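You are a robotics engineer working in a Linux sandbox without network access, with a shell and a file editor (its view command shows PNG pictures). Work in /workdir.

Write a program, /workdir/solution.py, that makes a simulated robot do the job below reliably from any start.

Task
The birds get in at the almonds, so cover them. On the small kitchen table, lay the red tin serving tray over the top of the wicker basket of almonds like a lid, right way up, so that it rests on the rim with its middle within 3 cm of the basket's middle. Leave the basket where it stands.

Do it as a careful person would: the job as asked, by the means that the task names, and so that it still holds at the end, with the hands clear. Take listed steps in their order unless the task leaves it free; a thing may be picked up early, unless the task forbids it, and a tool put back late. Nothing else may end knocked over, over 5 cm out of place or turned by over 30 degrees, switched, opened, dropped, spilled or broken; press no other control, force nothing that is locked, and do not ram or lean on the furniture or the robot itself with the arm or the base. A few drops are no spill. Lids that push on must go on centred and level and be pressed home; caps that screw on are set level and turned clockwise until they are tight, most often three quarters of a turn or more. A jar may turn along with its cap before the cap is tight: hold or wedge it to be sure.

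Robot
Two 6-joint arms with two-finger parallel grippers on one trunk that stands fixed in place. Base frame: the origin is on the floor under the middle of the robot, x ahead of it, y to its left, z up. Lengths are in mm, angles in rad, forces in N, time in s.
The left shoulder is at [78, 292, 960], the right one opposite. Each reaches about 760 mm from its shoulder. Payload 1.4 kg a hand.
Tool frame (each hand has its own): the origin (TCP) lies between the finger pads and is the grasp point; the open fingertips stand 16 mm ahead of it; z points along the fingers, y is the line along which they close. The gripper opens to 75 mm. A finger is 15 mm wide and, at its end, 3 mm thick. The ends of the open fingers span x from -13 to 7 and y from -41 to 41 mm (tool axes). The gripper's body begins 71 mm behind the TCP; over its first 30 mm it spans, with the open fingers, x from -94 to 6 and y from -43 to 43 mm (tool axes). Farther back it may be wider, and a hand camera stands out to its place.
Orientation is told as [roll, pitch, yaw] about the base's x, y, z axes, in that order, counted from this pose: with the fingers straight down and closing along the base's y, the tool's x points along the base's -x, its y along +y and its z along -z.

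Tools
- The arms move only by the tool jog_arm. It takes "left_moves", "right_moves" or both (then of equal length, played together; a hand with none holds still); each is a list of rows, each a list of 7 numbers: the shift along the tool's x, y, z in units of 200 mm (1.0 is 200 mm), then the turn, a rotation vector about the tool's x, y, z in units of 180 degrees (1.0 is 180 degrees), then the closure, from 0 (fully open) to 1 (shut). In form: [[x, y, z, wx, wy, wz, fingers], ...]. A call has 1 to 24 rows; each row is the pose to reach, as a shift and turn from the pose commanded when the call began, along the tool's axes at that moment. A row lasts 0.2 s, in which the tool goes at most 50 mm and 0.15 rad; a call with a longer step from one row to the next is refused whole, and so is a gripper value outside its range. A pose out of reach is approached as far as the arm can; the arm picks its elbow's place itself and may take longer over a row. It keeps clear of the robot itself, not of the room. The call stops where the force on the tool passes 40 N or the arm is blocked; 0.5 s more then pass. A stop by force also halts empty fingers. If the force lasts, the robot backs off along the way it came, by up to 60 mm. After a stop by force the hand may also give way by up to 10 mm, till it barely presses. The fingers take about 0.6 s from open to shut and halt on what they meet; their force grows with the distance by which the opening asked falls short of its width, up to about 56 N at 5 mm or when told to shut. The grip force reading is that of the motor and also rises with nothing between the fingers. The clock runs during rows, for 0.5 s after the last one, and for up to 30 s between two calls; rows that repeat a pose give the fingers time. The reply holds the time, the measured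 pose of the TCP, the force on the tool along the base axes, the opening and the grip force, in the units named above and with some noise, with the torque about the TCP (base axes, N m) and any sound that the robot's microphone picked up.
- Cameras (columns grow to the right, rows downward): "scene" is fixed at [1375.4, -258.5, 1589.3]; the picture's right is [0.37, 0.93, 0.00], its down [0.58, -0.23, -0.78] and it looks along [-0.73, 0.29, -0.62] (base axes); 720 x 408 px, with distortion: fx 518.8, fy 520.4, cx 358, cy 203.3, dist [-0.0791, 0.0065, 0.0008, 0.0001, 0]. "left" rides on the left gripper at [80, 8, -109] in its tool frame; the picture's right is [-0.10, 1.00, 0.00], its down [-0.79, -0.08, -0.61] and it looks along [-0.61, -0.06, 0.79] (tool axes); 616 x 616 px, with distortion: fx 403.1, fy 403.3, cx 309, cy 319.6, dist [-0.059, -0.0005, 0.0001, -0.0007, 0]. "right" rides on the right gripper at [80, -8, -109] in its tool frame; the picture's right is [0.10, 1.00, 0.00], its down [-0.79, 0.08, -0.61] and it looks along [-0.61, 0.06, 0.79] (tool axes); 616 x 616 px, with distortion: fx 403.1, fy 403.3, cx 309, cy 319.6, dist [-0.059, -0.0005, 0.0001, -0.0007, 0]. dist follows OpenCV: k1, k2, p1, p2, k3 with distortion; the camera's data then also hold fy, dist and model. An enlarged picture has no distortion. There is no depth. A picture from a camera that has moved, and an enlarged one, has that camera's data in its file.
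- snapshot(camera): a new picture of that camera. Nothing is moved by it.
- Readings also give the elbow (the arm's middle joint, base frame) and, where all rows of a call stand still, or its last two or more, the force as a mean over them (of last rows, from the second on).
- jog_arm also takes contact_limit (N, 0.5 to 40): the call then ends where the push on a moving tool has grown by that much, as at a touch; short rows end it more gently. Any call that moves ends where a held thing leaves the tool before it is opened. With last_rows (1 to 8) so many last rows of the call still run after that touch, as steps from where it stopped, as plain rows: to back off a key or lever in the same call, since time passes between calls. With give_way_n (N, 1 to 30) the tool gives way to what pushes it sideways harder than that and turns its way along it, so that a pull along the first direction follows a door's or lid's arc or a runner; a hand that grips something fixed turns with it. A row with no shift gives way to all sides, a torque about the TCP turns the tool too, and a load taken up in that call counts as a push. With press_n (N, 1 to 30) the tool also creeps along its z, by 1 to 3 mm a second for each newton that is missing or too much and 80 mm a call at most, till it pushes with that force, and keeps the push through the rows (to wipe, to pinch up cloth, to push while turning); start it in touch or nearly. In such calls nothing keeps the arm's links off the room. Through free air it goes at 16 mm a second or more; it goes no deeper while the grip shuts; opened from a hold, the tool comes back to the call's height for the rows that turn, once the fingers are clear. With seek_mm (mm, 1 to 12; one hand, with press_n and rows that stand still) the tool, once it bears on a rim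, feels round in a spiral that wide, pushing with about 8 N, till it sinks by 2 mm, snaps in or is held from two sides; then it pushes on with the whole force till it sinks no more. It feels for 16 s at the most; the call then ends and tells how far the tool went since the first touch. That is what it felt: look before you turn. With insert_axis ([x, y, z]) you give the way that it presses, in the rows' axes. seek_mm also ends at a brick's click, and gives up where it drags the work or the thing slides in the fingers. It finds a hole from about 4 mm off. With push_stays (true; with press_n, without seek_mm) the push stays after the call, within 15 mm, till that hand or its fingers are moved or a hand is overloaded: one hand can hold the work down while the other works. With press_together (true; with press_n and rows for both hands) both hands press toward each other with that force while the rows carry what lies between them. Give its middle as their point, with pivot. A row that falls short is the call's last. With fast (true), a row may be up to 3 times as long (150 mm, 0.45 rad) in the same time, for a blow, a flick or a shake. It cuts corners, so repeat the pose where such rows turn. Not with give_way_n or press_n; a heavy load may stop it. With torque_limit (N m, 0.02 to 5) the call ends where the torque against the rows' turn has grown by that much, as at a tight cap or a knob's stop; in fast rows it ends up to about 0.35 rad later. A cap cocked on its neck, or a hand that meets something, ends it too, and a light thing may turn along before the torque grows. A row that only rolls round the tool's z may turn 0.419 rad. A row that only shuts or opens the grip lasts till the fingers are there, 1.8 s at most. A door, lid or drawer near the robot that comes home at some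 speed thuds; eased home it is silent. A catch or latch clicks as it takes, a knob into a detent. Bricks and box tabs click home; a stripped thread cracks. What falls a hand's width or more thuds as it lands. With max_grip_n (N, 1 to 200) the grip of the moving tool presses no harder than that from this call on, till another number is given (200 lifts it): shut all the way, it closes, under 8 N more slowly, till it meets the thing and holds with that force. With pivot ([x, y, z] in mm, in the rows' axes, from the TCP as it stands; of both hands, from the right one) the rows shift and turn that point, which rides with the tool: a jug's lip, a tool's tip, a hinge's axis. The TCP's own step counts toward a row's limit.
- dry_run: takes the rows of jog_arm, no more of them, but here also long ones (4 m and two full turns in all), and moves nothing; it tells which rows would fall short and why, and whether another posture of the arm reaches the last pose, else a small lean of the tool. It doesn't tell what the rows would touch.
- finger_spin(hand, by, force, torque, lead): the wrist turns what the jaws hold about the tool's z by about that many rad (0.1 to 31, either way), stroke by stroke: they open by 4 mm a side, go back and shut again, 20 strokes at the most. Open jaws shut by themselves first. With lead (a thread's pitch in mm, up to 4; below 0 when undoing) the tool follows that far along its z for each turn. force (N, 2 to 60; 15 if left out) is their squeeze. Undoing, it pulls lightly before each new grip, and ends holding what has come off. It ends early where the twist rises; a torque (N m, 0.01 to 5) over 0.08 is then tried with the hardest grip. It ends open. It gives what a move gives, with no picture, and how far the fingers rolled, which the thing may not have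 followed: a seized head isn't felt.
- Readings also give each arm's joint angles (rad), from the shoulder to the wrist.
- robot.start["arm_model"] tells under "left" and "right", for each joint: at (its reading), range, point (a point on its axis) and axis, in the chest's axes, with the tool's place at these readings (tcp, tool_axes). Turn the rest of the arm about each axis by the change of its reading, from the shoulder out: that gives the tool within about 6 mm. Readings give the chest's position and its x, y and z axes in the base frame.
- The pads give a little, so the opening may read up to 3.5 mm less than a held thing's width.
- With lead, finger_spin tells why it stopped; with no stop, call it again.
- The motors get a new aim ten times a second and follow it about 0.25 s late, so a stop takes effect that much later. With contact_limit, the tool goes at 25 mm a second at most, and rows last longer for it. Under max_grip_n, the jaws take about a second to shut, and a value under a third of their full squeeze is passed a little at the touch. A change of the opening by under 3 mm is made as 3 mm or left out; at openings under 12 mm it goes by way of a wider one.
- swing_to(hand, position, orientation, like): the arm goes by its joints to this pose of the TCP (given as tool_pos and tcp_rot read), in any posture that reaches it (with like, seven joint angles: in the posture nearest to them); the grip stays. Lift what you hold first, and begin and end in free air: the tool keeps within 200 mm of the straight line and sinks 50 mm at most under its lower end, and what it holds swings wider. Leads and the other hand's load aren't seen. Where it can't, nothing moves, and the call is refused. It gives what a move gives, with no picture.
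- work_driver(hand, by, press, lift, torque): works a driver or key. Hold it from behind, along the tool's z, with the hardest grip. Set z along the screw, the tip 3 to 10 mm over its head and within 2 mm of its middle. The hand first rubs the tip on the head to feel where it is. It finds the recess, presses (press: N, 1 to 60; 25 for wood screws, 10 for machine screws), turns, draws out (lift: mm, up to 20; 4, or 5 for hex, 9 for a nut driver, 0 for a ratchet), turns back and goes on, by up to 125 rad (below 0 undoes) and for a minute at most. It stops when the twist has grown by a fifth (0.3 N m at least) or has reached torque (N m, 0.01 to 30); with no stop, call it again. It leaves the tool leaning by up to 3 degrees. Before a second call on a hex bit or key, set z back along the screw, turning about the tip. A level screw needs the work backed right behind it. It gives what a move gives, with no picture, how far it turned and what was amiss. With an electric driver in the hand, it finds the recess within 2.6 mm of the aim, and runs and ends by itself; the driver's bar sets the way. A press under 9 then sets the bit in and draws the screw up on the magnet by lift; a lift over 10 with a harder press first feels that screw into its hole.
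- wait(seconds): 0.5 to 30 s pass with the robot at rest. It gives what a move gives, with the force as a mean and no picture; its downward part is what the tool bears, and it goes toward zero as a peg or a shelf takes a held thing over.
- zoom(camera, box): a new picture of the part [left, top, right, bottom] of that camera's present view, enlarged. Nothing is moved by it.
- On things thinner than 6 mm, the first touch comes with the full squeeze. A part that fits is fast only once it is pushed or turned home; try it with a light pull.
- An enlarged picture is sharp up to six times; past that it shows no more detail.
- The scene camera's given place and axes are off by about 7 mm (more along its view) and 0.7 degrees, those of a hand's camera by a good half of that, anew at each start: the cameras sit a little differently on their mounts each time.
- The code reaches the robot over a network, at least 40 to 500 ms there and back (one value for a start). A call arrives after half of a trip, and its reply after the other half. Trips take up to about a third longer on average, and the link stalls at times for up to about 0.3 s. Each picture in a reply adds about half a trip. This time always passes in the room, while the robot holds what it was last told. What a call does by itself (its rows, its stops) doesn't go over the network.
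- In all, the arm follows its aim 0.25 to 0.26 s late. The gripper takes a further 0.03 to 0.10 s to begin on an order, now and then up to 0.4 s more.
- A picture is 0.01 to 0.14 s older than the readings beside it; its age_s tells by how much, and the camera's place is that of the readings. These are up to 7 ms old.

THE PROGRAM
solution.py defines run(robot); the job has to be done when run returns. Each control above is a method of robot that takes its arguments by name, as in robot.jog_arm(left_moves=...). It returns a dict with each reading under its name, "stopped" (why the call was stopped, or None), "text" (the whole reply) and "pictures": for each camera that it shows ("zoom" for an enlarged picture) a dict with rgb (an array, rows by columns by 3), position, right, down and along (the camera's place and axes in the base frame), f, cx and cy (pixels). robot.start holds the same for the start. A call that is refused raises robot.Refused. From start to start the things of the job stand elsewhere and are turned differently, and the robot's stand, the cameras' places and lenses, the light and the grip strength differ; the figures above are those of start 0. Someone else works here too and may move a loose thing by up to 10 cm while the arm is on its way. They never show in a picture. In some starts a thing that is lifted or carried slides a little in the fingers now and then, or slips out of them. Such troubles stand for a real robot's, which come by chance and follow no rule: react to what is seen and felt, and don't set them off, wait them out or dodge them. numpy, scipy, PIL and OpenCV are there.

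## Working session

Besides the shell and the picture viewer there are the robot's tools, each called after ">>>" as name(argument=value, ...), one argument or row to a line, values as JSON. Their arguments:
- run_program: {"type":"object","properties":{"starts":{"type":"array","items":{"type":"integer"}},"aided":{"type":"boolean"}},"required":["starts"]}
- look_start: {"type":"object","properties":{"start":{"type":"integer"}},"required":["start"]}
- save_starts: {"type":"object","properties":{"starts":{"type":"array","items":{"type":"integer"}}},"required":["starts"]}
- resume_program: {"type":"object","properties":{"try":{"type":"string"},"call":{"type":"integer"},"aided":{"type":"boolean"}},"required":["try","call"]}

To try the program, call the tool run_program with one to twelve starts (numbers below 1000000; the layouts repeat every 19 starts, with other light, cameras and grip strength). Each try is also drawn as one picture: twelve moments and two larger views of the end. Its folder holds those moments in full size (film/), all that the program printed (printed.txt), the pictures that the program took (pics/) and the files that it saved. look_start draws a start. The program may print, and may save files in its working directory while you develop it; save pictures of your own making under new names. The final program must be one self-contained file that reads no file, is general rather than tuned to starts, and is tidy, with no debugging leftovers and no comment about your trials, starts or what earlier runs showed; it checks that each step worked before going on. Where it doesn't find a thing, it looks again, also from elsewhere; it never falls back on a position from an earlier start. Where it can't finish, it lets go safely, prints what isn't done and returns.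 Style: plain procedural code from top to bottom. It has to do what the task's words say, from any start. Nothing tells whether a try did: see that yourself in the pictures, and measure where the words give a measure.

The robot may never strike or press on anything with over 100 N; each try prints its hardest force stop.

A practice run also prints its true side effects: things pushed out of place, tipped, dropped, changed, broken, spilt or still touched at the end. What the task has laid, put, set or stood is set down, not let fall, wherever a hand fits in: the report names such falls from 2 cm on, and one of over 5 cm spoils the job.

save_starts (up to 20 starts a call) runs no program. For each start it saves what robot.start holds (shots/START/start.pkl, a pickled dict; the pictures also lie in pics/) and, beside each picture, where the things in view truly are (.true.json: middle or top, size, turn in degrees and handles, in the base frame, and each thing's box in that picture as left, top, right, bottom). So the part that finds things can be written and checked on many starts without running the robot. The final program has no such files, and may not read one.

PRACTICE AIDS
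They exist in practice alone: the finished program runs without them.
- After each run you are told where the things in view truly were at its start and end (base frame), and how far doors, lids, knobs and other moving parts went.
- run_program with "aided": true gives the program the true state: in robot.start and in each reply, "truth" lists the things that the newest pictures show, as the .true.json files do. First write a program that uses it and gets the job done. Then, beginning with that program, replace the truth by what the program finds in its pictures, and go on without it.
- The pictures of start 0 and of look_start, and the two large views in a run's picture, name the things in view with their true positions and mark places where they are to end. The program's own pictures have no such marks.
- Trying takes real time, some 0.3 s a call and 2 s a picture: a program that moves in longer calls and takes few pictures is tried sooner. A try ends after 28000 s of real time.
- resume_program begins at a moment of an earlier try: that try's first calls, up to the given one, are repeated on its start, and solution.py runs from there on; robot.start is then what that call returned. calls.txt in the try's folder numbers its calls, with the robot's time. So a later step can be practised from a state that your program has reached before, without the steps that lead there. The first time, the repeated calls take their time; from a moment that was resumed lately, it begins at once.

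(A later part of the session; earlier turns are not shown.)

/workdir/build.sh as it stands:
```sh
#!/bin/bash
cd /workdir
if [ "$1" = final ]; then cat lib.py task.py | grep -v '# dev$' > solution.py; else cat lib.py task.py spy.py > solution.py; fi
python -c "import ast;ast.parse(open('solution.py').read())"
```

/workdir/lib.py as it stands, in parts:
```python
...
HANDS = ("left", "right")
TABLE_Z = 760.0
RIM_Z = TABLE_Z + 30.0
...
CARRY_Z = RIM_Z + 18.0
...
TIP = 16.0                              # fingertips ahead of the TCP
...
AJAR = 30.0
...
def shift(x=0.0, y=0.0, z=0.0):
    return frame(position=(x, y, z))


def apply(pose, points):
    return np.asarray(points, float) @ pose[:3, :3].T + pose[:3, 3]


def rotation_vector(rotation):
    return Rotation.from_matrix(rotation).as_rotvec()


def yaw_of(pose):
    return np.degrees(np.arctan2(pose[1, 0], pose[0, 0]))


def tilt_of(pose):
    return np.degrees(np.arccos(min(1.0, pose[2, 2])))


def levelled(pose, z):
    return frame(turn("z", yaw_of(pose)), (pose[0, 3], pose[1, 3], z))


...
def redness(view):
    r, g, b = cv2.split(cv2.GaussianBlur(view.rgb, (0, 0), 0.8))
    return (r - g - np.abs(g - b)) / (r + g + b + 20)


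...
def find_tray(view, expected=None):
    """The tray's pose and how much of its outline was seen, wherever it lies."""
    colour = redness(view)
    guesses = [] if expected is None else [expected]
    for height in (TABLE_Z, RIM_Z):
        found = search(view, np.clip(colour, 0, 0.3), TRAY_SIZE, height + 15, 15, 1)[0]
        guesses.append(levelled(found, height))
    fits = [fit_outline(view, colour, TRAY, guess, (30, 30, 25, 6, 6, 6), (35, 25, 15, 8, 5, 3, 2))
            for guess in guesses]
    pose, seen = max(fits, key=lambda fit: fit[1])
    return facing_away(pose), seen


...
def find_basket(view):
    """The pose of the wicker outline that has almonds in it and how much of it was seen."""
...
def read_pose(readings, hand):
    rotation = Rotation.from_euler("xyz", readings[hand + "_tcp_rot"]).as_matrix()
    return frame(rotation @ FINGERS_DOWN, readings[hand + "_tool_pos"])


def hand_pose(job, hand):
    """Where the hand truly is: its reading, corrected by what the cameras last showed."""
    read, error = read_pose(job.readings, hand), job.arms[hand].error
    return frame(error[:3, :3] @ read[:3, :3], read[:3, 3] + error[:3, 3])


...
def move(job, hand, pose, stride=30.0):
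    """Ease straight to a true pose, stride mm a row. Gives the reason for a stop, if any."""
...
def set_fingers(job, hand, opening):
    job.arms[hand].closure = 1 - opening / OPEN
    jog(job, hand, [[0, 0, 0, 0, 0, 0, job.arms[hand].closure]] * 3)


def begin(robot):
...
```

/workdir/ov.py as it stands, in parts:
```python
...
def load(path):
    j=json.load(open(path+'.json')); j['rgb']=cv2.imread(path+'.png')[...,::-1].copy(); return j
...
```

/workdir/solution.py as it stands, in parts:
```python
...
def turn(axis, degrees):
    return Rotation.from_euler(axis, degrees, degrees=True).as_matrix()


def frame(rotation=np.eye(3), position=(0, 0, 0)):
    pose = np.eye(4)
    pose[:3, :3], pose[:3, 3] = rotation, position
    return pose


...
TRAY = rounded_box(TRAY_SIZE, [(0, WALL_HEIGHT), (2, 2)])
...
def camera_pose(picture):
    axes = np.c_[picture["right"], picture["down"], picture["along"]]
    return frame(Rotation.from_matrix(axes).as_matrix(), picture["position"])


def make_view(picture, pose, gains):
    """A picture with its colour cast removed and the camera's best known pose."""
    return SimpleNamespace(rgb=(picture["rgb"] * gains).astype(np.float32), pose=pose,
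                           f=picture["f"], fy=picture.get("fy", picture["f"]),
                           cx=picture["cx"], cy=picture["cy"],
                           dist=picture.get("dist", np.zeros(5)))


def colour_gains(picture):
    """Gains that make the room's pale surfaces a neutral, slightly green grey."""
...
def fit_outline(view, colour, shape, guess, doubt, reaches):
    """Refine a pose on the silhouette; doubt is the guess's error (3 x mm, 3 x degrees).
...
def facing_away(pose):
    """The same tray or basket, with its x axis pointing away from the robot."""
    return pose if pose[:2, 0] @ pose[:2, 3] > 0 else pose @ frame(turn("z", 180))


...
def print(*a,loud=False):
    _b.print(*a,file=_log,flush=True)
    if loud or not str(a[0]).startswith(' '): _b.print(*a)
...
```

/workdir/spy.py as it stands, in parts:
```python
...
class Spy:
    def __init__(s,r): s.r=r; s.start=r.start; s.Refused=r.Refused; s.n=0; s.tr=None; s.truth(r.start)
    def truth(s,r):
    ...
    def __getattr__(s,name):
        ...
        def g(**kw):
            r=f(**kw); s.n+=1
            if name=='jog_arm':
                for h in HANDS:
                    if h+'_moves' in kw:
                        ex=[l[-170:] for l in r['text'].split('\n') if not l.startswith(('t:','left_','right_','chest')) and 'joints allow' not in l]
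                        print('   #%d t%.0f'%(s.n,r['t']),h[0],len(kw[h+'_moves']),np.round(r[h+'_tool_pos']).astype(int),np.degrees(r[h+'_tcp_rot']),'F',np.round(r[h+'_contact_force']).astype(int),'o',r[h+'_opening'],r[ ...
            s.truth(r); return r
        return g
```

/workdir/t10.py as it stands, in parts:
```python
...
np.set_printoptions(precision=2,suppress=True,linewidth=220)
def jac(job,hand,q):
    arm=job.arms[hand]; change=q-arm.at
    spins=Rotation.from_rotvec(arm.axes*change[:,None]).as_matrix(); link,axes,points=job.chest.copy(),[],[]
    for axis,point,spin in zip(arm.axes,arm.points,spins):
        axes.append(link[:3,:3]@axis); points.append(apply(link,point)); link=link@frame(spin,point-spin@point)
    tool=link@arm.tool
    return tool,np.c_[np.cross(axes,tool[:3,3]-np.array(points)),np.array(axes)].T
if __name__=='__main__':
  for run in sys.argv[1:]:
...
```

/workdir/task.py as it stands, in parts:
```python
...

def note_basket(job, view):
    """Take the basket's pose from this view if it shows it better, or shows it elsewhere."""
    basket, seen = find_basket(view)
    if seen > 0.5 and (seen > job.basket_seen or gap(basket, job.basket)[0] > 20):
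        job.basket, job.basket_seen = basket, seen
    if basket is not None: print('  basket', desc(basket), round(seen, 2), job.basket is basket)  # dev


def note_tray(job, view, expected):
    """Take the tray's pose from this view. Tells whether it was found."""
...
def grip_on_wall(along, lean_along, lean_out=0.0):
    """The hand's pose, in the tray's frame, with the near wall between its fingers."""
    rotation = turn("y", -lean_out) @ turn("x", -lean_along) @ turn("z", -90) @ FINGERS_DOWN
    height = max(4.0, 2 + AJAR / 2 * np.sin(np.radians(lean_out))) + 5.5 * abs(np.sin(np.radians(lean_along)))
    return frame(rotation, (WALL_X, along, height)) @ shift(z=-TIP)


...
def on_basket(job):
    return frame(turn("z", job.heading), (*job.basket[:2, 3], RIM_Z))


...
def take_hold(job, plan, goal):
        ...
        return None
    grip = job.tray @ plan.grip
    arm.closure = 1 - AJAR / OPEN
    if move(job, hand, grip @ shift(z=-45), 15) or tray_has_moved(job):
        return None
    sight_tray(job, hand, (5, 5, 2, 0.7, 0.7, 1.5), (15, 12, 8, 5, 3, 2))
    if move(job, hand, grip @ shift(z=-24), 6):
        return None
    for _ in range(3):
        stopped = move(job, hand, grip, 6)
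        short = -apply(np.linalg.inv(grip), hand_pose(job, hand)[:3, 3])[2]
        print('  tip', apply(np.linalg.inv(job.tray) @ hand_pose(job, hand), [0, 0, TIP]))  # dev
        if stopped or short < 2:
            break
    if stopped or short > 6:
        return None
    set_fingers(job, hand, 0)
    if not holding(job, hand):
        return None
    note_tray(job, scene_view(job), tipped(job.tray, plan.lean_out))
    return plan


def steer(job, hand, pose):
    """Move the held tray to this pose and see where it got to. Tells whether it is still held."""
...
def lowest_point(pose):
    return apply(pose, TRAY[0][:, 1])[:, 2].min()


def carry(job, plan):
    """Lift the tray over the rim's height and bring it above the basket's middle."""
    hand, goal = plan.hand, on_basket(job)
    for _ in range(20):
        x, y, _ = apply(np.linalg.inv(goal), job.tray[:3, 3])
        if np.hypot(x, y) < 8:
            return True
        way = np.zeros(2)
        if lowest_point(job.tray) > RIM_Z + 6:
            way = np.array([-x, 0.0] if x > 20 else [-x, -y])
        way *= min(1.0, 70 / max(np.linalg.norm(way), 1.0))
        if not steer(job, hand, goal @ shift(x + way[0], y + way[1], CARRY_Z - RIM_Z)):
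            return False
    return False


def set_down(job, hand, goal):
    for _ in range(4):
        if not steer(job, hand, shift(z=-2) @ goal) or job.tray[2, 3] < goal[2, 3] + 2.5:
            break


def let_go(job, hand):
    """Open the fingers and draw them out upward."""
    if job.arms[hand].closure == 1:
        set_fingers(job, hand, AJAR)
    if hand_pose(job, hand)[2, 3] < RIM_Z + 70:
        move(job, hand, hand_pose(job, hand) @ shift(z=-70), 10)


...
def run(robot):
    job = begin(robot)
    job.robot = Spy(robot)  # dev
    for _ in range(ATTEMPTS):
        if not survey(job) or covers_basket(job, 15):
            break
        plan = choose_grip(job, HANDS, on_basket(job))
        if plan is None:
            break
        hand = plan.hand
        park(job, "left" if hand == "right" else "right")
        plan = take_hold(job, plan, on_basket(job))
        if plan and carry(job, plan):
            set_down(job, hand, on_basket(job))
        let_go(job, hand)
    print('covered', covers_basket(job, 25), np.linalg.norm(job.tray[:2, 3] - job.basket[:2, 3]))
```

View /workdir/m.png

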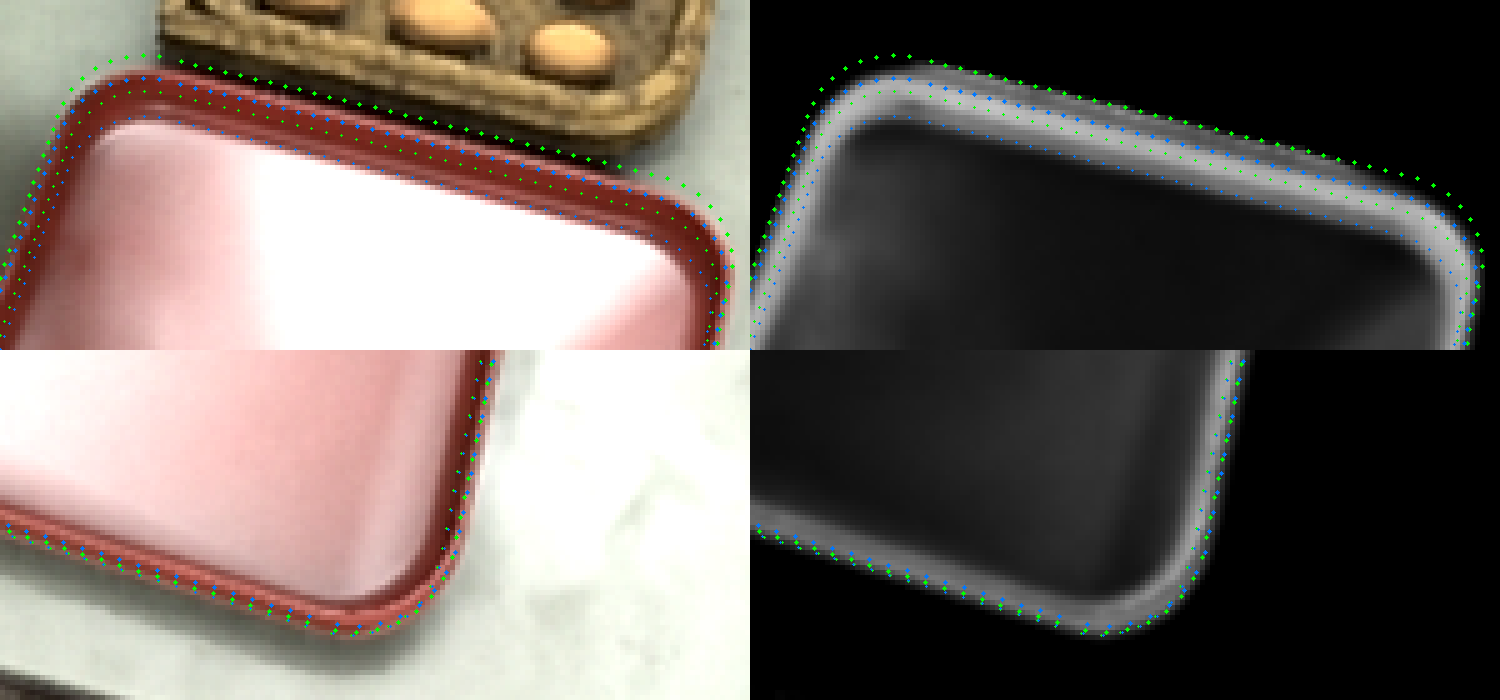

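```bash
cd /workdir && cat > t12.py <<'EOF'
from solution import *
import solution,pickle,json,builtins
P=builtins.print
def mk(c,sub,mode):
    def red(view):
        r,g,b=cv2.split(cv2.GaussianBlur(view.rgb,(0,0),0.8))
        if mode==0: return (r-g-np.abs(g-b)-sub)/(r+g+b+c)
        return (r-g-np.abs(g-b)-sub)/np.maximum(r+g+b,c)
    return red
S=[(pickle.load(open(f'shots/{i}/start.pkl','rb')),json.load(open(f'shots/{i}/pics/000_scene.true.json'))['things']) for i in range(59)]
for c,sub,mode in((20,0,0),(60,0,0),(120,0,0),(250,0,0),(100,0,1),(150,0,1),(40,5,0)):
    red=mk(c,sub,mode); E=[]
    for s,th in S:
        p=s['pictures']['scene']; v=make_view(p,camera_pose(p),colour_gains(p))
        g=facing_away(frame(turn('z',th[0]['yaw']-90),(*th[0]['centre'][:2],760)))
        T,seen=fit_outline(v,red(v),TRAY,g,(30,30,25,6,6,6),(35,25,15,8,5,3,2))
        e=Rotation.from_matrix(g[:3,:3].T@T[:3,:3]).as_euler('xyz',degrees=True)
        E.append([e[0],e[1],T[2,3]-760,seen*100])
    E=np.array(E); P(c,sub,mode,E.mean(0).round(2),E.std(0).round(2).tolist(),np.abs(E).max(0),E[:,3].min())
EOF
python t12.py
```

```text
20 0 0 [ 0.6 -0.2 -1.2 89.7] [0.89, 0.81, 8.71, 8.45] [  4.4   2.   27.6 100. ] 71.0
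60 0 0 [ 0.5 -0.2 -0.6 90.9] [0.82, 0.74, 8.58, 8.52] [  3.8   1.8  26.9 100. ] 71.5
120 0 0 [ 0.5 -0.1  0.1 91.6] [0.74, 0.67, 8.5, 8.37] [  3.2   1.7  26.  100. ] 73.5
250 0 0 [ 0.4 -0.1  1.  92.8] [0.66, 0.65, 8.48, 8.15] [  2.5   1.6  24.6 100. ] 74.0
100 0 1 [ 0.6 -0.2 -1.7 90. ] [0.87, 0.74, 8.69, 8.57] [  4.    2.2  28.  100. ] 71.0
150 0 1 [ 0.5 -0.2 -0.6 92.6] [0.7, 0.67, 8.47, 8.63] [  2.9   1.8  26.1 100. ] 73.5
40 5 0 [ 0.6 -0.2 -0.8 90.8] [0.83, 0.78, 8.6, 8.53] [  3.7   2.   27.7 100. ] 72.0
```

```bash
cd /workdir && sed -i 's/for c,sub,mode in(.*/for c,sub,mode in((250,0,0),(500,0,0),(5000,0,0),(250,3,0)):/' t12.py && python t12.py && python - <<'EOF'
s=open('/workdir/lib.py').read()
s=s.replace("return (r - g - np.abs(g - b)) / (r + g + b + 20)","return (r - g - np.abs(g - b)) / (r + g + b + 250)").replace("np.clip(colour, 0, 0.3)","np.clip(colour, 0, 0.13)")
open('/workdir/lib.py','w').write(s)
EOF
./build.sh; cat > t9.py <<'EOF'
from solution import *
import pickle,json,time,builtins
E=[]
for i in range(0,59):
    s=pickle.load(open(f'shots/{i}/start.pkl','rb')); job=begin(SimpleNamespace(start=s)); th=json.load(open(f'shots/{i}/pics/000_scene.true.json'))['things']
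    v=make_view(s['pictures']['scene'],job.scene_pose,job.scene_gains); t0=time.time()
    T,seen=find_tray(v); t1=time.time(); v.pose=levelled(T,TABLE_Z)@np.linalg.inv(T)@v.pose; B,bs=find_basket(v); t2=time.time()
    E.append(np.r_[(B[:2,3]-th[1]['centre'][:2])-(T[:2,3]-th[0]['centre'][:2]),yaw_of(B)-th[1]['yaw'],seen*100,bs*100,T[:2,3]-th[0]['centre'][:2],tilt_of(T)])
E=np.array(E); builtins.print(E.mean(0),E.std(0),E.min(0),E.max(0),t1-t0,t2-t1,sep='\n')
EOF
python t9.py
```

```text
250 0 0 [ 0.4 -0.1  1.  92.8] [0.66, 0.65, 8.48, 8.15] [  2.5   1.6  24.6 100. ] 74.0
500 0 0 [ 0.3 -0.1  1.9 93.4] [0.61, 0.6, 8.43, 8.03] [  1.9   1.2  23.2 100. ] 74.0
5000 0 0 [ 0.2 -0.1  3.4 93.5] [0.56, 0.55, 8.4, 8.06] [  1.5   1.3  23.9 100. ] 74.0
250 3 0 [ 0.4 -0.2  1.  92.9] [0.66, 0.65, 8.5, 8.14] [  2.4   1.6  24.7 100. ] 74.0
[ 3.4 -1.3 -0.3 92.9 90.7 -0.7 -2.2  0.9]
[2.9 2.5 0.7 8.1 9.  8.2 9.3 0.5]
[ -2.   -8.3  -1.7  74.   68.8 -18.8 -35.4   0.1]
[ 11.1   5.2   1.3 100.  100.   20.7  13.5   2.7]
0.5303239822387695
0.40072202682495117
```

```bash
cd /workdir && sed -i 's/(r + g + b + 250)/(r + g + b + 500)/; s/np.clip(colour, 0, 0.13)/np.clip(colour, 0, 0.08)/' lib.py && ./build.sh && python t9.py; grep -h "\['" runs/009*/log.txt | cut -c100-400; grep -h "commanded p" runs/007_start11/printed.txt | head -1 | cut -c100-
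```

```text
[ 3.5 -1.4 -0.2 93.4 90.9 -0.3 -2.2  0.8]
[2.8 2.3 0.7 8.  8.5 8.1 9.3 0.4]
[ -2.4  -8.2  -1.6  74.   68.8 -18.2 -35.3   0.1]
[ 10.5   4.9   1.3 100.  100.   20.4  14.1   2.3]
0.5947349071502686
0.3333930969238281
d out of reach, approached as far as the arm can: row 8 (row 8: the arm is stretched; short by 3.0 mm and 0.0 rad)']
3.  -8.1] [" row 7 (left hand): the force on the tool changed by as much as was asked; the commanded pose now lies on the row's line, as far along as the tool got"]
```

```bash
cd /workdir && python - <<'EOF'
s=open('task.py').read()
s=s.replace('''    note_basket(job, view)
    return note_tray(job, view, job.tray)
''','''    note_basket(job, view)
    found = note_tray(job, view, job.tray)
    for height in (TABLE_Z, RIM_Z):
        if abs(job.tray[2, 3] - height) < 8 and tilt_of(job.tray) < 3.5:
            job.tray = levelled(job.tray, height)
    return found
''')
a=s.index('def carry('); b=s.index('def set_down(')
s=s[:a]+'''def carry(job, plan):
    """Lift the tray over the rim's height and bring it above the basket's middle."""
    hand, goal = plan.hand, on_basket(job)
    aim = apply(np.linalg.inv(goal), job.tray[:3, 3])[:2]
    for _ in range(20):
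        here = apply(np.linalg.inv(goal), job.tray[:3, 3])[:2]
        if np.linalg.norm(here) < 8:
            return True
        if lowest_point(job.tray) > RIM_Z + 6:
            way = -here * ([1, 0] if here[0] > 20 else 1)
            aim = here + way * min(1.0, 70 / np.linalg.norm(way))
        if not steer(job, hand, goal @ shift(*aim, CARRY_Z - RIM_Z)):
            return False
    return False


'''+s[b:]
a=s.index('    for _ in range(3):\n        stopped = move(job, hand, grip, 6)'); b=s.index('    set_fingers(job, hand, 0)')
s=s[:a]+'''    for _ in range(2):
        stopped = move(job, hand, grip, 6)
        short = -apply(np.linalg.inv(grip), hand_pose(job, hand)[:3, 3])[2]
        print('  tip', apply(np.linalg.inv(job.tray) @ hand_pose(job, hand), [0, 0, TIP]))  # dev
        if stopped or short < 3:
            break
    if stopped or short > 8:
        return None
'''+s[b:]
s=s.replace("height = max(4.0, 2 + AJAR","height = max(5.0, 2 + AJAR").replace("set_fingers(job, hand, AJAR)\n    if hand_pose","set_fingers(job, hand, 45)\n    if hand_pose")
s=s.replace("    job.robot = Spy(robot)  # dev","    job.robot = Spy(robot, job)  # dev")
open('task.py','w').write(s)
s=open('spy.py').read()
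s=s.replace("def __init__(s,r): s.r=r;","def __init__(s,r,job): s.job=job; s.aim={h:read_pose(r.start,h) for h in HANDS}; s.r=r;")
s=s.replace("""ex or '')
""","""ex or '')
                        row=np.array(kw[h+'_moves'][-1]); M=read_pose(r,h); s.aim[h]=M if r['stopped'] else s.aim[h]@frame(Rotation.from_rotvec(row[3:6]*np.pi).as_matrix(),row[:3]*200)
                        if s.job.heading is not None:
                            C=s.aim[h]; e=np.r_[C[:3,3]-M[:3,3],rotation_vector(C[:3,:3]@M[:3,:3].T)]; R=turn('z',s.job.heading); J=jac(s.job,h,np.delete(r[h+'_joint angles'],2))
                            lev=s.job.tray[:3,3]-M[:3,3]; W=np.r_[0,0,2e-3,np.cross(lev,[0,0,2e-3])]
                            print('        off',e[:3]@R,np.degrees(e[3:])@R,'c-q',np.degrees(np.linalg.solve(J,e)),'load',np.round(J.T@W*10,1) if 1<r[h+'_opening']<9 else '')
""")
s+='''def jac(job,hand,q):
    arm=job.arms[hand]; change=q-arm.at
    spins=Rotation.from_rotvec(arm.axes*change[:,None]).as_matrix(); link,axes,points=job.chest.copy(),[],[]
    for axis,point,spin in zip(arm.axes,arm.points,spins):
        axes.append(link[:3,:3]@axis); points.append(apply(link,point)); link=link@frame(spin,point-spin@point)
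    tool=link@arm.tool
    return np.c_[np.cross(axes,tool[:3,3]-np.array(points)),np.array(axes)].T
'''
open('spy.py','w').write(s)
EOF
./build.sh
```

```text
(no output)
```

>>> run_program(
  starts=[1,4,12,6],
  aided=true,
)

```text
start 1: the program ran to its end; ended at 63 s after 39 calls; force stops 0; side effects: none; picture: runs/010_start1/film.png
truly, at the start (base frame, mm): tin serving tray middle [434.0, -474.0, 771.0], turned 90.0 degrees; almond basket middle [450.0, -210.0, 775.0], turned 0.0 degrees; unshelled almond middle [401.0, -173.0, 775.0], turned 0.0 degrees; unshelled almond middle [402.0, -212.0, 775.0], turned -2.0 degrees; unshelled almond middle [452.0, -175.0, 775.0], turned 4.0 degrees; unshelled almond middle [403.0, -244.0, 775.0], turned 4.0 degrees; unshelled almond middle [450.0, -209.0, 775.0], turned -10.0 degrees; unshelled almond middle [452.0, -244.0, 775.0], turned 4.0 degrees; unshelled almond middle [499.0, -173.0, 775.0], turned -8.0 degrees; unshelled almond middle [497.0, -209.0, 775.0], turned -8.0 degrees; unshelled almond middle [496.0, -245.0, 775.0], turned 9.0 degrees; yellow purse middle [665.0, -250.0, 868.0], turned 55.0 degrees
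truly, at the end (base frame, mm): tin serving tray middle [449.0, -212.0, 801.0], turned 90.0 degrees; almond basket middle [450.0, -210.0, 775.0], turned 0.0 degrees; unshelled almond middle [402.0, -212.0, 775.0], turned -2.0 degrees; unshelled almond middle [403.0, -244.0, 775.0], turned 4.0 degrees; unshelled almond middle [401.0, -173.0, 775.0], turned 0.0 degrees; unshelled almond middle [450.0, -209.0, 775.0], turned -10.0 degrees; unshelled almond middle [452.0, -244.0, 775.0], turned 4.0 degrees; unshelled almond middle [499.0, -173.0, 775.0], turned -8.0 degrees; yellow purse middle [665.0, -250.0, 868.0], turned 55.0 degrees
covered True 3.0899107592025494

start 4: the program ran to its end; ended at 45 s after 32 calls; force stops 0; side effects: none; picture: runs/010_start4/film.png
truly, at the start (base frame, mm): tin serving tray middle [605.0, -65.0, 771.0], turned 135.0 degrees; almond basket middle [431.0, 205.0, 775.0], turned 45.0 degrees; unshelled almond middle [371.0, 196.0, 775.0], turned 45.0 degrees; unshelled almond middle [408.0, 231.0, 775.0], turned 49.0 degrees; unshelled almond middle [399.0, 170.0, 775.0], turned 43.0 degrees; unshelled almond middle [431.0, 206.0, 775.0], turned 35.0 degrees; unshelled almond middle [440.0, 266.0, 775.0], turned 37.0 degrees; unshelled almond middle [423.0, 148.0, 775.0], turned 49.0 degrees; unshelled almond middle [457.0, 182.0, 775.0], turned 49.0 degrees; unshelled almond middle [463.0, 239.0, 775.0], turned 37.0 degrees; unshelled almond middle [489.0, 213.0, 775.0], turned 54.0 degrees; yellow purse middle [612.0, 329.0, 868.0], turned 100.0 degrees
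truly, at the end (base frame, mm): tin serving tray middle [436.0, 206.0, 801.0], turned 135.0 degrees; almond basket middle [431.0, 205.0, 775.0], turned 45.0 degrees; unshelled almond middle [399.0, 170.0, 775.0], turned 43.0 degrees; unshelled almond middle [423.0, 148.0, 775.0], turned 49.0 degrees; unshelled almond middle [371.0, 196.0, 775.0], turned 45.0 degrees; unshelled almond middle [431.0, 206.0, 775.0], turned 35.0 degrees; unshelled almond middle [457.0, 182.0, 775.0], turned 49.0 degrees; unshelled almond middle [408.0, 231.0, 775.0], turned 49.0 degrees; unshelled almond middle [463.0, 239.0, 775.0], turned 37.0 degrees; unshelled almond middle [489.0, 213.0, 775.0], turned 54.0 degrees; unshelled almond middle [440.0, 266.0, 775.0], turned 37.0 degrees; yellow purse middle [612.0, 329.0, 868.0], turned 100.0 degrees
covered True 3.2611903343229454

start 12: the program ran to its end; ended at 52 s after 34 calls; force stops 0; side effects: none; picture: runs/010_start12/film.png
truly, at the start (base frame, mm): tin serving tray middle [682.0, 32.0, 771.0], turned 135.0 degrees; almond basket middle [502.0, 205.0, 775.0], turned 45.0 degrees; unshelled almond middle [442.0, 196.0, 775.0], turned 45.0 degrees; unshelled almond middle [479.0, 231.0, 775.0], turned 49.0 degrees; unshelled almond middle [470.0, 170.0, 775.0], turned 43.0 degrees; unshelled almond middle [501.0, 206.0, 775.0], turned 35.0 degrees; unshelled almond middle [511.0, 266.0, 775.0], turned 37.0 degrees; unshelled almond middle [493.0, 148.0, 775.0], turned 49.0 degrees; unshelled almond middle [534.0, 239.0, 775.0], turned 37.0 degrees; unshelled almond middle [528.0, 182.0, 775.0], turned 49.0 degrees; unshelled almond middle [560.0, 213.0, 775.0], turned 54.0 degrees; yellow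 purse middle [682.0, 329.0, 868.0], turned 100.0 degrees
truly, at the end (base frame, mm): tin serving tray middle [510.0, 205.0, 801.0], turned 134.0 degrees; almond basket middle [502.0, 205.0, 775.0], turned 45.0 degrees; yellow purse middle [682.0, 329.0, 868.0], turned 100.0 degrees
covered True 1.3089239110777708

start 6: the program ran to its end; ended at 118 s after 98 calls; force stops 0; side effects: almond basket was pushed out of place; picture: runs/010_start6/film.png
truly, at the start (base frame, mm): tin serving tray middle [682.0, 109.0, 771.0], turned 135.0 degrees; almond basket middle [502.0, 276.0, 775.0], turned 45.0 degrees; unshelled almond middle [442.0, 267.0, 775.0], turned 45.0 degrees; unshelled almond middle [479.0, 301.0, 775.0], turned 49.0 degrees; unshelled almond middle [470.0, 241.0, 775.0], turned 43.0 degrees; unshelled almond middle [511.0, 337.0, 775.0], turned 37.0 degrees; unshelled almond middle [501.0, 277.0, 775.0], turned 35.0 degrees; unshelled almond middle [534.0, 310.0, 775.0], turned 37.0 degrees; unshelled almond middle [493.0, 218.0, 775.0], turned 49.0 degrees; unshelled almond middle [528.0, 253.0, 775.0], turned 49.0 degrees; unshelled almond middle [560.0, 283.0, 775.0], turned 54.0 degrees; yellow purse middle [682.0, 399.0, 868.0], turned 100.0 degrees
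truly, at the end (base frame, mm): tin serving tray middle [493.0, 293.0, 801.0], turned 136.0 degrees; almond basket middle [458.0, 318.0, 775.0], turned 47.0 degrees; yellow purse middle [682.0, 399.0, 868.0], turned 100.0 degrees; fridge door middle [289.0, -473.0, 727.0], turned to 0.0 degrees (shut 0.0, open 105.0)
truly, parts that move: fridge door turns from 0 (shut) to 105 (open) degrees: 0 at the start, 0 to 0 on the way, 0 at the end
covered True 6.7324476418571875
```

```bash
cd /workdir && grep -vE "off|steer" runs/010_start6/log.txt | cut -c1-200 | head -130
```

```text
      TRUE tin [682.0, 109.0, 771.0] 135.0 0 [760.0, 782.0]
      TRUE alm [502.0, 276.0, 775.0] 45.0 0 [760.0, 790.0]
      TRUE yel [682.0, 399.0, 868.0] 100.0 0 [760.0, 976.0]
  basket [495 286 760.0 | r-0.0 p-0.0 y43.7] 0.73 True
  tray [683 111 766.1 | r0.5 p0.3 y44.8] 0.98
  calibrated [684 111 766.2 | r0.4 p0.0 y44.8] [264, 124, 605, 408]
  basket [506 276 760.0 | r-0.0 p-0.0 y44.4] 0.71 True
  plan left 20 26 0
   #3 t4 r 8 [ 222 -158  999] [-0.2 -0.1  0. ] F [1 2 2] o 74.9 0.1 q [104  79  34] 
  view extra 0.4
   #4 t7 l 13 [538 110 913] [  2.9 -17.8 -20.8] F [ 3 -1  3] o 74.9 0.0 q [40 67  1] 
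  basket [507 276 760.0 | r-0.0 p-0.0 y44.7] 0.71 False
  tray [684 111 760.1 | r-0.0 p-0.0 y44.7] 0.98
  sight [677 117 745.0 | r2.8 p3.1 y45.1] 0.83 err [-5 -5 4.4 | r0.2 p-4.2 y-0.3]
  plan left 40 26 0
   #7 t12 l 14 [560  90 810] [ -3.1 -21.5 -43.5] F [-5  2  0] o 29.5 0.0 q [ 49  49 -21] 
      TRUE tin [750.0, 118.0, 771.0] 135.0 0 [760.0, 782.0]
  basket [507 276 760.0 | r-0.0 p-0.0 y44.9] 0.83 True
  tray [751 119 759.9 | r-0.2 p0.0 y44.6] 0.9
   #9 t16 l 11 [543 110 864] [ -3.4 -21.7 -43.6] F [ 7 -2  0] o 29.5 0.1 q [ 55  53 -22] 
  basket [507 276 760.0 | r-0.0 p-0.0 y44.9] 0.92 True
  tray [752 119 760.0 | r-0.2 p0.0 y44.6] 0.9
  plan left 80 26 12
  view extra 0.5
   #11 t21 l 10 [556 165 908] [ 20.5 -13.9 -26.9] F [-4  2  0] o 74.9 0.1 q [38 68 -5] 
  basket [506 276 760.0 | r-0.0 p-0.0 y45.0] 0.97 True
  tray [751 119 759.9 | r-0.2 p-0.0 y44.6] 0.9
  sight [754 120 757.2 | r-0.2 p0.2 y44.2] 0.71 err [-8 -9 7.4 | r0.5 p-4.2 y0.1]
  plan left 80 26 12
   #14 t28 l 15 [598 120 815] [ 10.  -22.6 -49.7] F [-4  1  0] o 30.2 0.1 q [ 49  44 -27] 
  basket [506 276 760.0 | r-0.0 p0.0 y45.0] 0.77 False
  tray [751 119 760.0 | r-0.2 p0.0 y44.6] 0.9
  sight [747 118 758.1 | r0.3 p-0.4 y45.2] 0.55 err [-3 -6 9.6 | r-0.0 p-4.1 y-0.5]
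   #17 t30 l 7 [605 115 794] [  9.6 -22.6 -49.2] F [-6  3  1] o 30.2 0.2 q [ 45  43 -26] 
   #18 t33 l 8 [615 109 773] [  9.6 -22.6 -49.3] F [-5  2  2] o 30.2 0.1 q [ 37  45 -26] 
  tip [-107.1   79.9    8.6]
   #19 t34 l 3 [617 106 773] [  9.5 -23.5 -49. ] F [-5  2  2] o 2.9 60.2 q [ 37  44 -26] 
      TRUE tin [749.0, 115.0, 793.0] 135.0 12 [760.0, 826.0]
  tray [752 118 781.9 | r-0.1 p-11.3 y44.7] 0.92
   #21 t36 l 12 [584 114 754] [ -0.5 -16.2 -45. ] F [ 8 -4 -7] o 2.9 60.5 q [ 20  62 -24] ['left hand out of reach, approached as far as the arm can: row 6 (row 6: the arm is stretched; short by 6.0 m
      TRUE tin [742.0, 111.0, 786.0] 135.0 5 [760.0, 813.0]
      TRUE tin [743.0, 111.0, 787.0] 135.0 5 [761.0, 813.0]
  tray [744 113 775.3 | r1.9 p-4.6 y44.2] 0.9
  in hand [-122 104 -20.9 | r-21.0 p2.2 y0.2]
   #23 t38 l 8 [598 111 788] [ -0.6 -20.6 -44.6] F [ 3 -2 -4] o 2.9 60.4 q [ 17  63 -24] ["left hand out of reach, approached as far as the arm can: row 4 (row 4: the arm can't take that pose from thi
      TRUE tin [740.0, 114.0, 810.0] 135.0 4 [791.0, 829.0]
      TRUE tin [738.0, 115.0, 806.0] 135.0 4 [787.0, 825.0]
  tray [742 116 798.5 | r-0.1 p-3.0 y44.4] 0.9
  in hand [-113 89 -9.6 | r-23.4 p0.7 y0.4]
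   #25 t39 l 6 [600 110 785] [ -1.1 -21.6 -44.4] F [ 6 -3 -4] o 2.9 60.0 q [ 18  61 -24] ["left hand out of reach, approached as far as the arm can: row 2 (row 2: the arm can't take that pose from thi
      TRUE tin [718.0, 121.0, 779.0] 135.0 2 [760.0, 798.0]
      TRUE tin [718.0, 121.0, 779.0] 135.0 2 [760.0, 797.0]
  tray [719 123 769.0 | r1.5 p-1.2 y44.3] 0.9
  in hand [-100 66 11.7 | r-26.0 p-0.7 y0.5]
   #27 t40 l 10 [604 108 803] [ -0.5 -23.1 -44.7] F [-5  2  1] o 2.9 60.2 q [ 17  62 -24] ["left hand out of reach, approached as far as the arm can: row 2 (row 2: the arm can't take that pose from th
      TRUE tin [718.0, 121.0, 780.0] 134.0 3 [760.0, 800.0]
      TRUE tin [719.0, 121.0, 780.0] 134.0 3 [760.0, 800.0]
  tray [720 122 770.0 | r2.3 p-0.6 y44.1] 0.9
  in hand [-98 62 26.5 | r-28.3 p-1.8 y0.6]
   #29 t42 l 10 [614 104 818] [  0.6 -25.9 -45.2] F [-6  2  3] o 2.9 59.7 q [ 16  61 -24] ["left hand out of reach, approached as far as the arm can: row 2 (row 2: the arm can't take that pose from th
      TRUE tin [727.0, 117.0, 778.0] 134.0 2 [760.0, 797.0]
      TRUE tin [727.0, 116.0, 778.0] 134.0 2 [760.0, 795.0]
  tray [728 118 768.3 | r2.1 p0.1 y44.0] 0.89
  in hand [-97 62 43.0 | r-30.9 p-3.5 y0.9]
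   #31 t43 l 9 [610 106 814] [  0.2 -24.9 -45.1] F [-5  1  2] o 2.9 59.9 q [ 16  62 -24] ["left hand out of reach, approached as far as the arm can: row 2 (row 2: the arm can't take that pose from thi
      TRUE tin [727.0, 116.0, 772.0] 134.0 0 [760.0, 784.0]
      TRUE tin [727.0, 116.0, 772.0] 134.0 1 [760.0, 785.0]
  tray [729 118 761.4 | r0.2 p0.2 y43.9] 0.89
  in hand [-99 64 47.0 | r-28.0 p-3.3 y0.8]
   #33 t44 l 10 [593 113 799] [ -1.9 -20.4 -44.2] F [-6  2 -2] o 2.9 59.8 q [ 17  65 -24] ["left hand out of reach, approached as far as the arm can: row 3 (row 3: the arm can't take that pose from th
      TRUE tin [733.0, 116.0, 784.0] 134.0 1 [771.0, 797.0]
      TRUE tin [736.0, 115.0, 789.0] 134.0 0 [777.0, 801.0]
  tray [735 117 774.2 | r0.5 p0.4 y44.0] 0.89
  in hand [-111 87 18.4 | r-23.8 p-1.5 y0.7]
   #35 t46 l 8 [596 113 803] [ -1.6 -21.  -44.2] F [-2  0 -2] o 2.9 60.0 q [ 15  66 -24] ["left hand out of reach, approached as far as the arm can: row 3 (row 3: the arm can't take that pose from thi
      TRUE tin [744.0, 112.0, 804.0] 134.0 2 [786.0, 823.0]
      TRUE tin [744.0, 113.0, 804.0] 134.0 2 [786.0, 823.0]
  tray [746 113 793.4 | r-1.8 p-0.7 y44.0] 0.92
  in hand [-114 95 9.0 | r-22.1 p-0.7 y0.8]
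   #37 t47 l 6 [592 114 802] [ -2.  -20.2 -44.1] F [-2  0 -3] o 2.9 59.6 q [ 16  66 -24] ["left hand out of reach, approached as far as the arm can: row 2 (row 2: the arm can't take that pose from thi
      TRUE tin [740.0, 114.0, 802.0] 134.0 1 [786.0, 817.0]
  tray [742 115 791.1 | r-1.0 p-0.3 y44.0] 0.9
  in hand [-114 95 8.4 | r-22.1 p-0.7 y0.7]
   #39 t48 l 6 [585 117 790] [ -3.  -18.2 -43.7] F [ 3 -2 -8] o 2.9 59.7 q [ 15  68 -24] ["left hand out of reach, approached as far as the arm can: row 2 (row 2: the arm can't take that pose from thi
      TRUE tin [737.0, 116.0, 795.0] 134.0 1 [782.0, 809.0]
      TRUE tin [736.0, 116.0, 795.0] 134.0 1 [782.0, 808.0]
  tray [738 117 784.6 | r-0.4 p-0.1 y44.1] 0.88
  in hand [-117 99 1.4 | r-20.7 p0.1 y0.8]
   #41 t50 l 7 [584 117 796] [ -3.  -18.3 -43.7] F [ 6 -2 -5] o 2.9 60.2 q [ 17  67 -24] ["left hand out of reach, approached as far as the arm can: row 2 (row 2: the arm can't take that pose from thi
      TRUE tin [751.0, 111.0, 855.0] 134.0 8 [817.0, 893.0]
      TRUE tin [747.0, 112.0, 856.0] 134.0 8 [818.0, 893.0]
  tray [750 113 840.7 | r-6.8 p-3.5 y44.3] 0.91
  in hand [-125 115 -29.6 | r-14.4 p3.4 y0.9]
   #43 t52 l 11 [563  99 789] [ -4.2 -14.8 -42.6] F [ 7 -2 -6] o 2.9 59.8 q [ 19  69 -21] ["left hand out of reach, approached as far as the arm can: row 6 (row 6: the arm can't take that pose from th
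      TRUE tin [695.0, 111.0, 790.0] 135.0 1 [774.0, 806.0]
      TRUE tin [695.0, 111.0, 789.0] 135.0 1 [774.0, 805.0]
  tray [697 112 779.9 | r1.3 p0.8 y45.2] 0.9
  in hand [-110 79 0.6 | r-19.0 p0.5 y0.5]
   #45 t53 l 9 [577  88 818] [ -2.2 -19.5 -43.2] F [-5  2 -1] o 2.9 59.7 q [ 18  67 -21] ["left hand out of reach, approached as far as the arm can: row 3 (row 3: the arm can't take that pose from thi
      TRUE tin [690.0, 107.0, 781.0] 135.0 3 [760.0, 803.0]
      TRUE tin [691.0, 107.0, 781.0] 135.0 3 [760.0, 802.0]
  tray [691 109 771.0 | r2.9 p1.1 y45.2] 0.9
  in hand [-101 60 36.5 | r-25.4 p-1.7 y0.5]
   #47 t55 l 10 [600  80 839] [  1.  -25.3 -44.5] F [-2  1  2] o 2.9 60.1 q [ 15  64 -21] ["left hand out of reach, approached as far as the arm can: row 3 (row 3: the arm can't take that pose from th
      TRUE tin [704.0, 102.0, 775.0] 135.0 1 [760.0, 790.0]
  tray [705 103 765.0 | r1.4 p0.7 y45.2] 0.9
  in hand [-97 51 66.9 | r-29.6 p-4.4 y0.4]
   #49 t56 l 10 [604  77 854] [  2.5 -26.9 -45. ] F [-1  2  5] o 2.9 60.4 q [ 14  64 -21] ["left hand out of reach, approached as far as the arm can: row 3 (row 3: the arm can't take that pose from th
      TRUE tin [703.0, 102.0, 771.0] 135.0 0 [760.0, 782.0]
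  tray [705 103 760.6 | r-0.2 p0.4 y45.2] 0.9
  in hand [-95 43 88.3 | r-29.7 p-5.4 y0.6]
   #51 t58 l 11 [568  85 813] [ -2.2 -17.4 -43.3] F [-2  2 -3] o 2.9 59.7 q [ 16  70 -20] ["left hand out of reach, approached as far as the arm can: row 3 (row 3: the arm can't take that pose from th
      TRUE tin [708.0, 93.0, 794.0] 135.0 2 [778.0, 811.0]
      TRUE tin [710.0, 92.0, 797.0] 135.0 2 [780.0, 815.0]
  tray [710 94 783.8 | r-1.7 p1.0 y45.1] 0.9
  in hand [-112 86 24.5 | r-18.7 p-1.7 y0.4]
   #53 t60 l 8 [564  82 814] [ -2.6 -16.8 -43.3] F [ 0  0 -4] o 2.9 60.2 q [ 14  72 -20] ["left hand out of reach, approached as far as the arm can: row 3 (row 3: the arm can't take that pose from thi
      TRUE tin [714.0, 84.0, 815.0] 135.0 4 [793.0, 837.0]
  tray [716 85 803.5 | r-3.8 p0.2 y45.0] 0.9
  in hand [-116 97 10.9 | r-16.0 p-0.5 y0.4]
   #55 t61 l 6 [557  83 809] [ -3.1 -15.3 -43.3] F [ 7 -3 -4] o 2.9 60.5 q [ 19  70 -20] ["left hand out of reach, approached as far as the arm can: row 2 (row 2: the arm can't take that pose from thi
      TRUE tin [716.0, 81.0, 833.0] 135.0 6 [804.0, 862.0]
      TRUE tin [718.0, 80.0, 835.0] 135.0 7 [804.0, 866.0]
  tray [718 82 822.2 | r-6.0 p-0.7 y44.9] 0.91
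  in hand [-120 108 -5.6 | r-12.2 p0.8 y0.5]
   #57 t64 l 12 [508 124 805] [ -3.6 -10.9 -43.5] F [ 0  0 -5] o 2.9 60.0 q [ 60  54 -22] 
      TRUE tin [643.0, 130.0, 791.0] 135.0 2 [774.0, 809.0]
      TRUE alm [485.0, 291.0, 775.0] 44.0 0 [760.0, 790.0]
  tray [644 132 780.9 | r1.6 p1.1 y44.3] 0.9
  in hand [-110 85 13.6 | r-15.5 p-0.3 y0.9]
```

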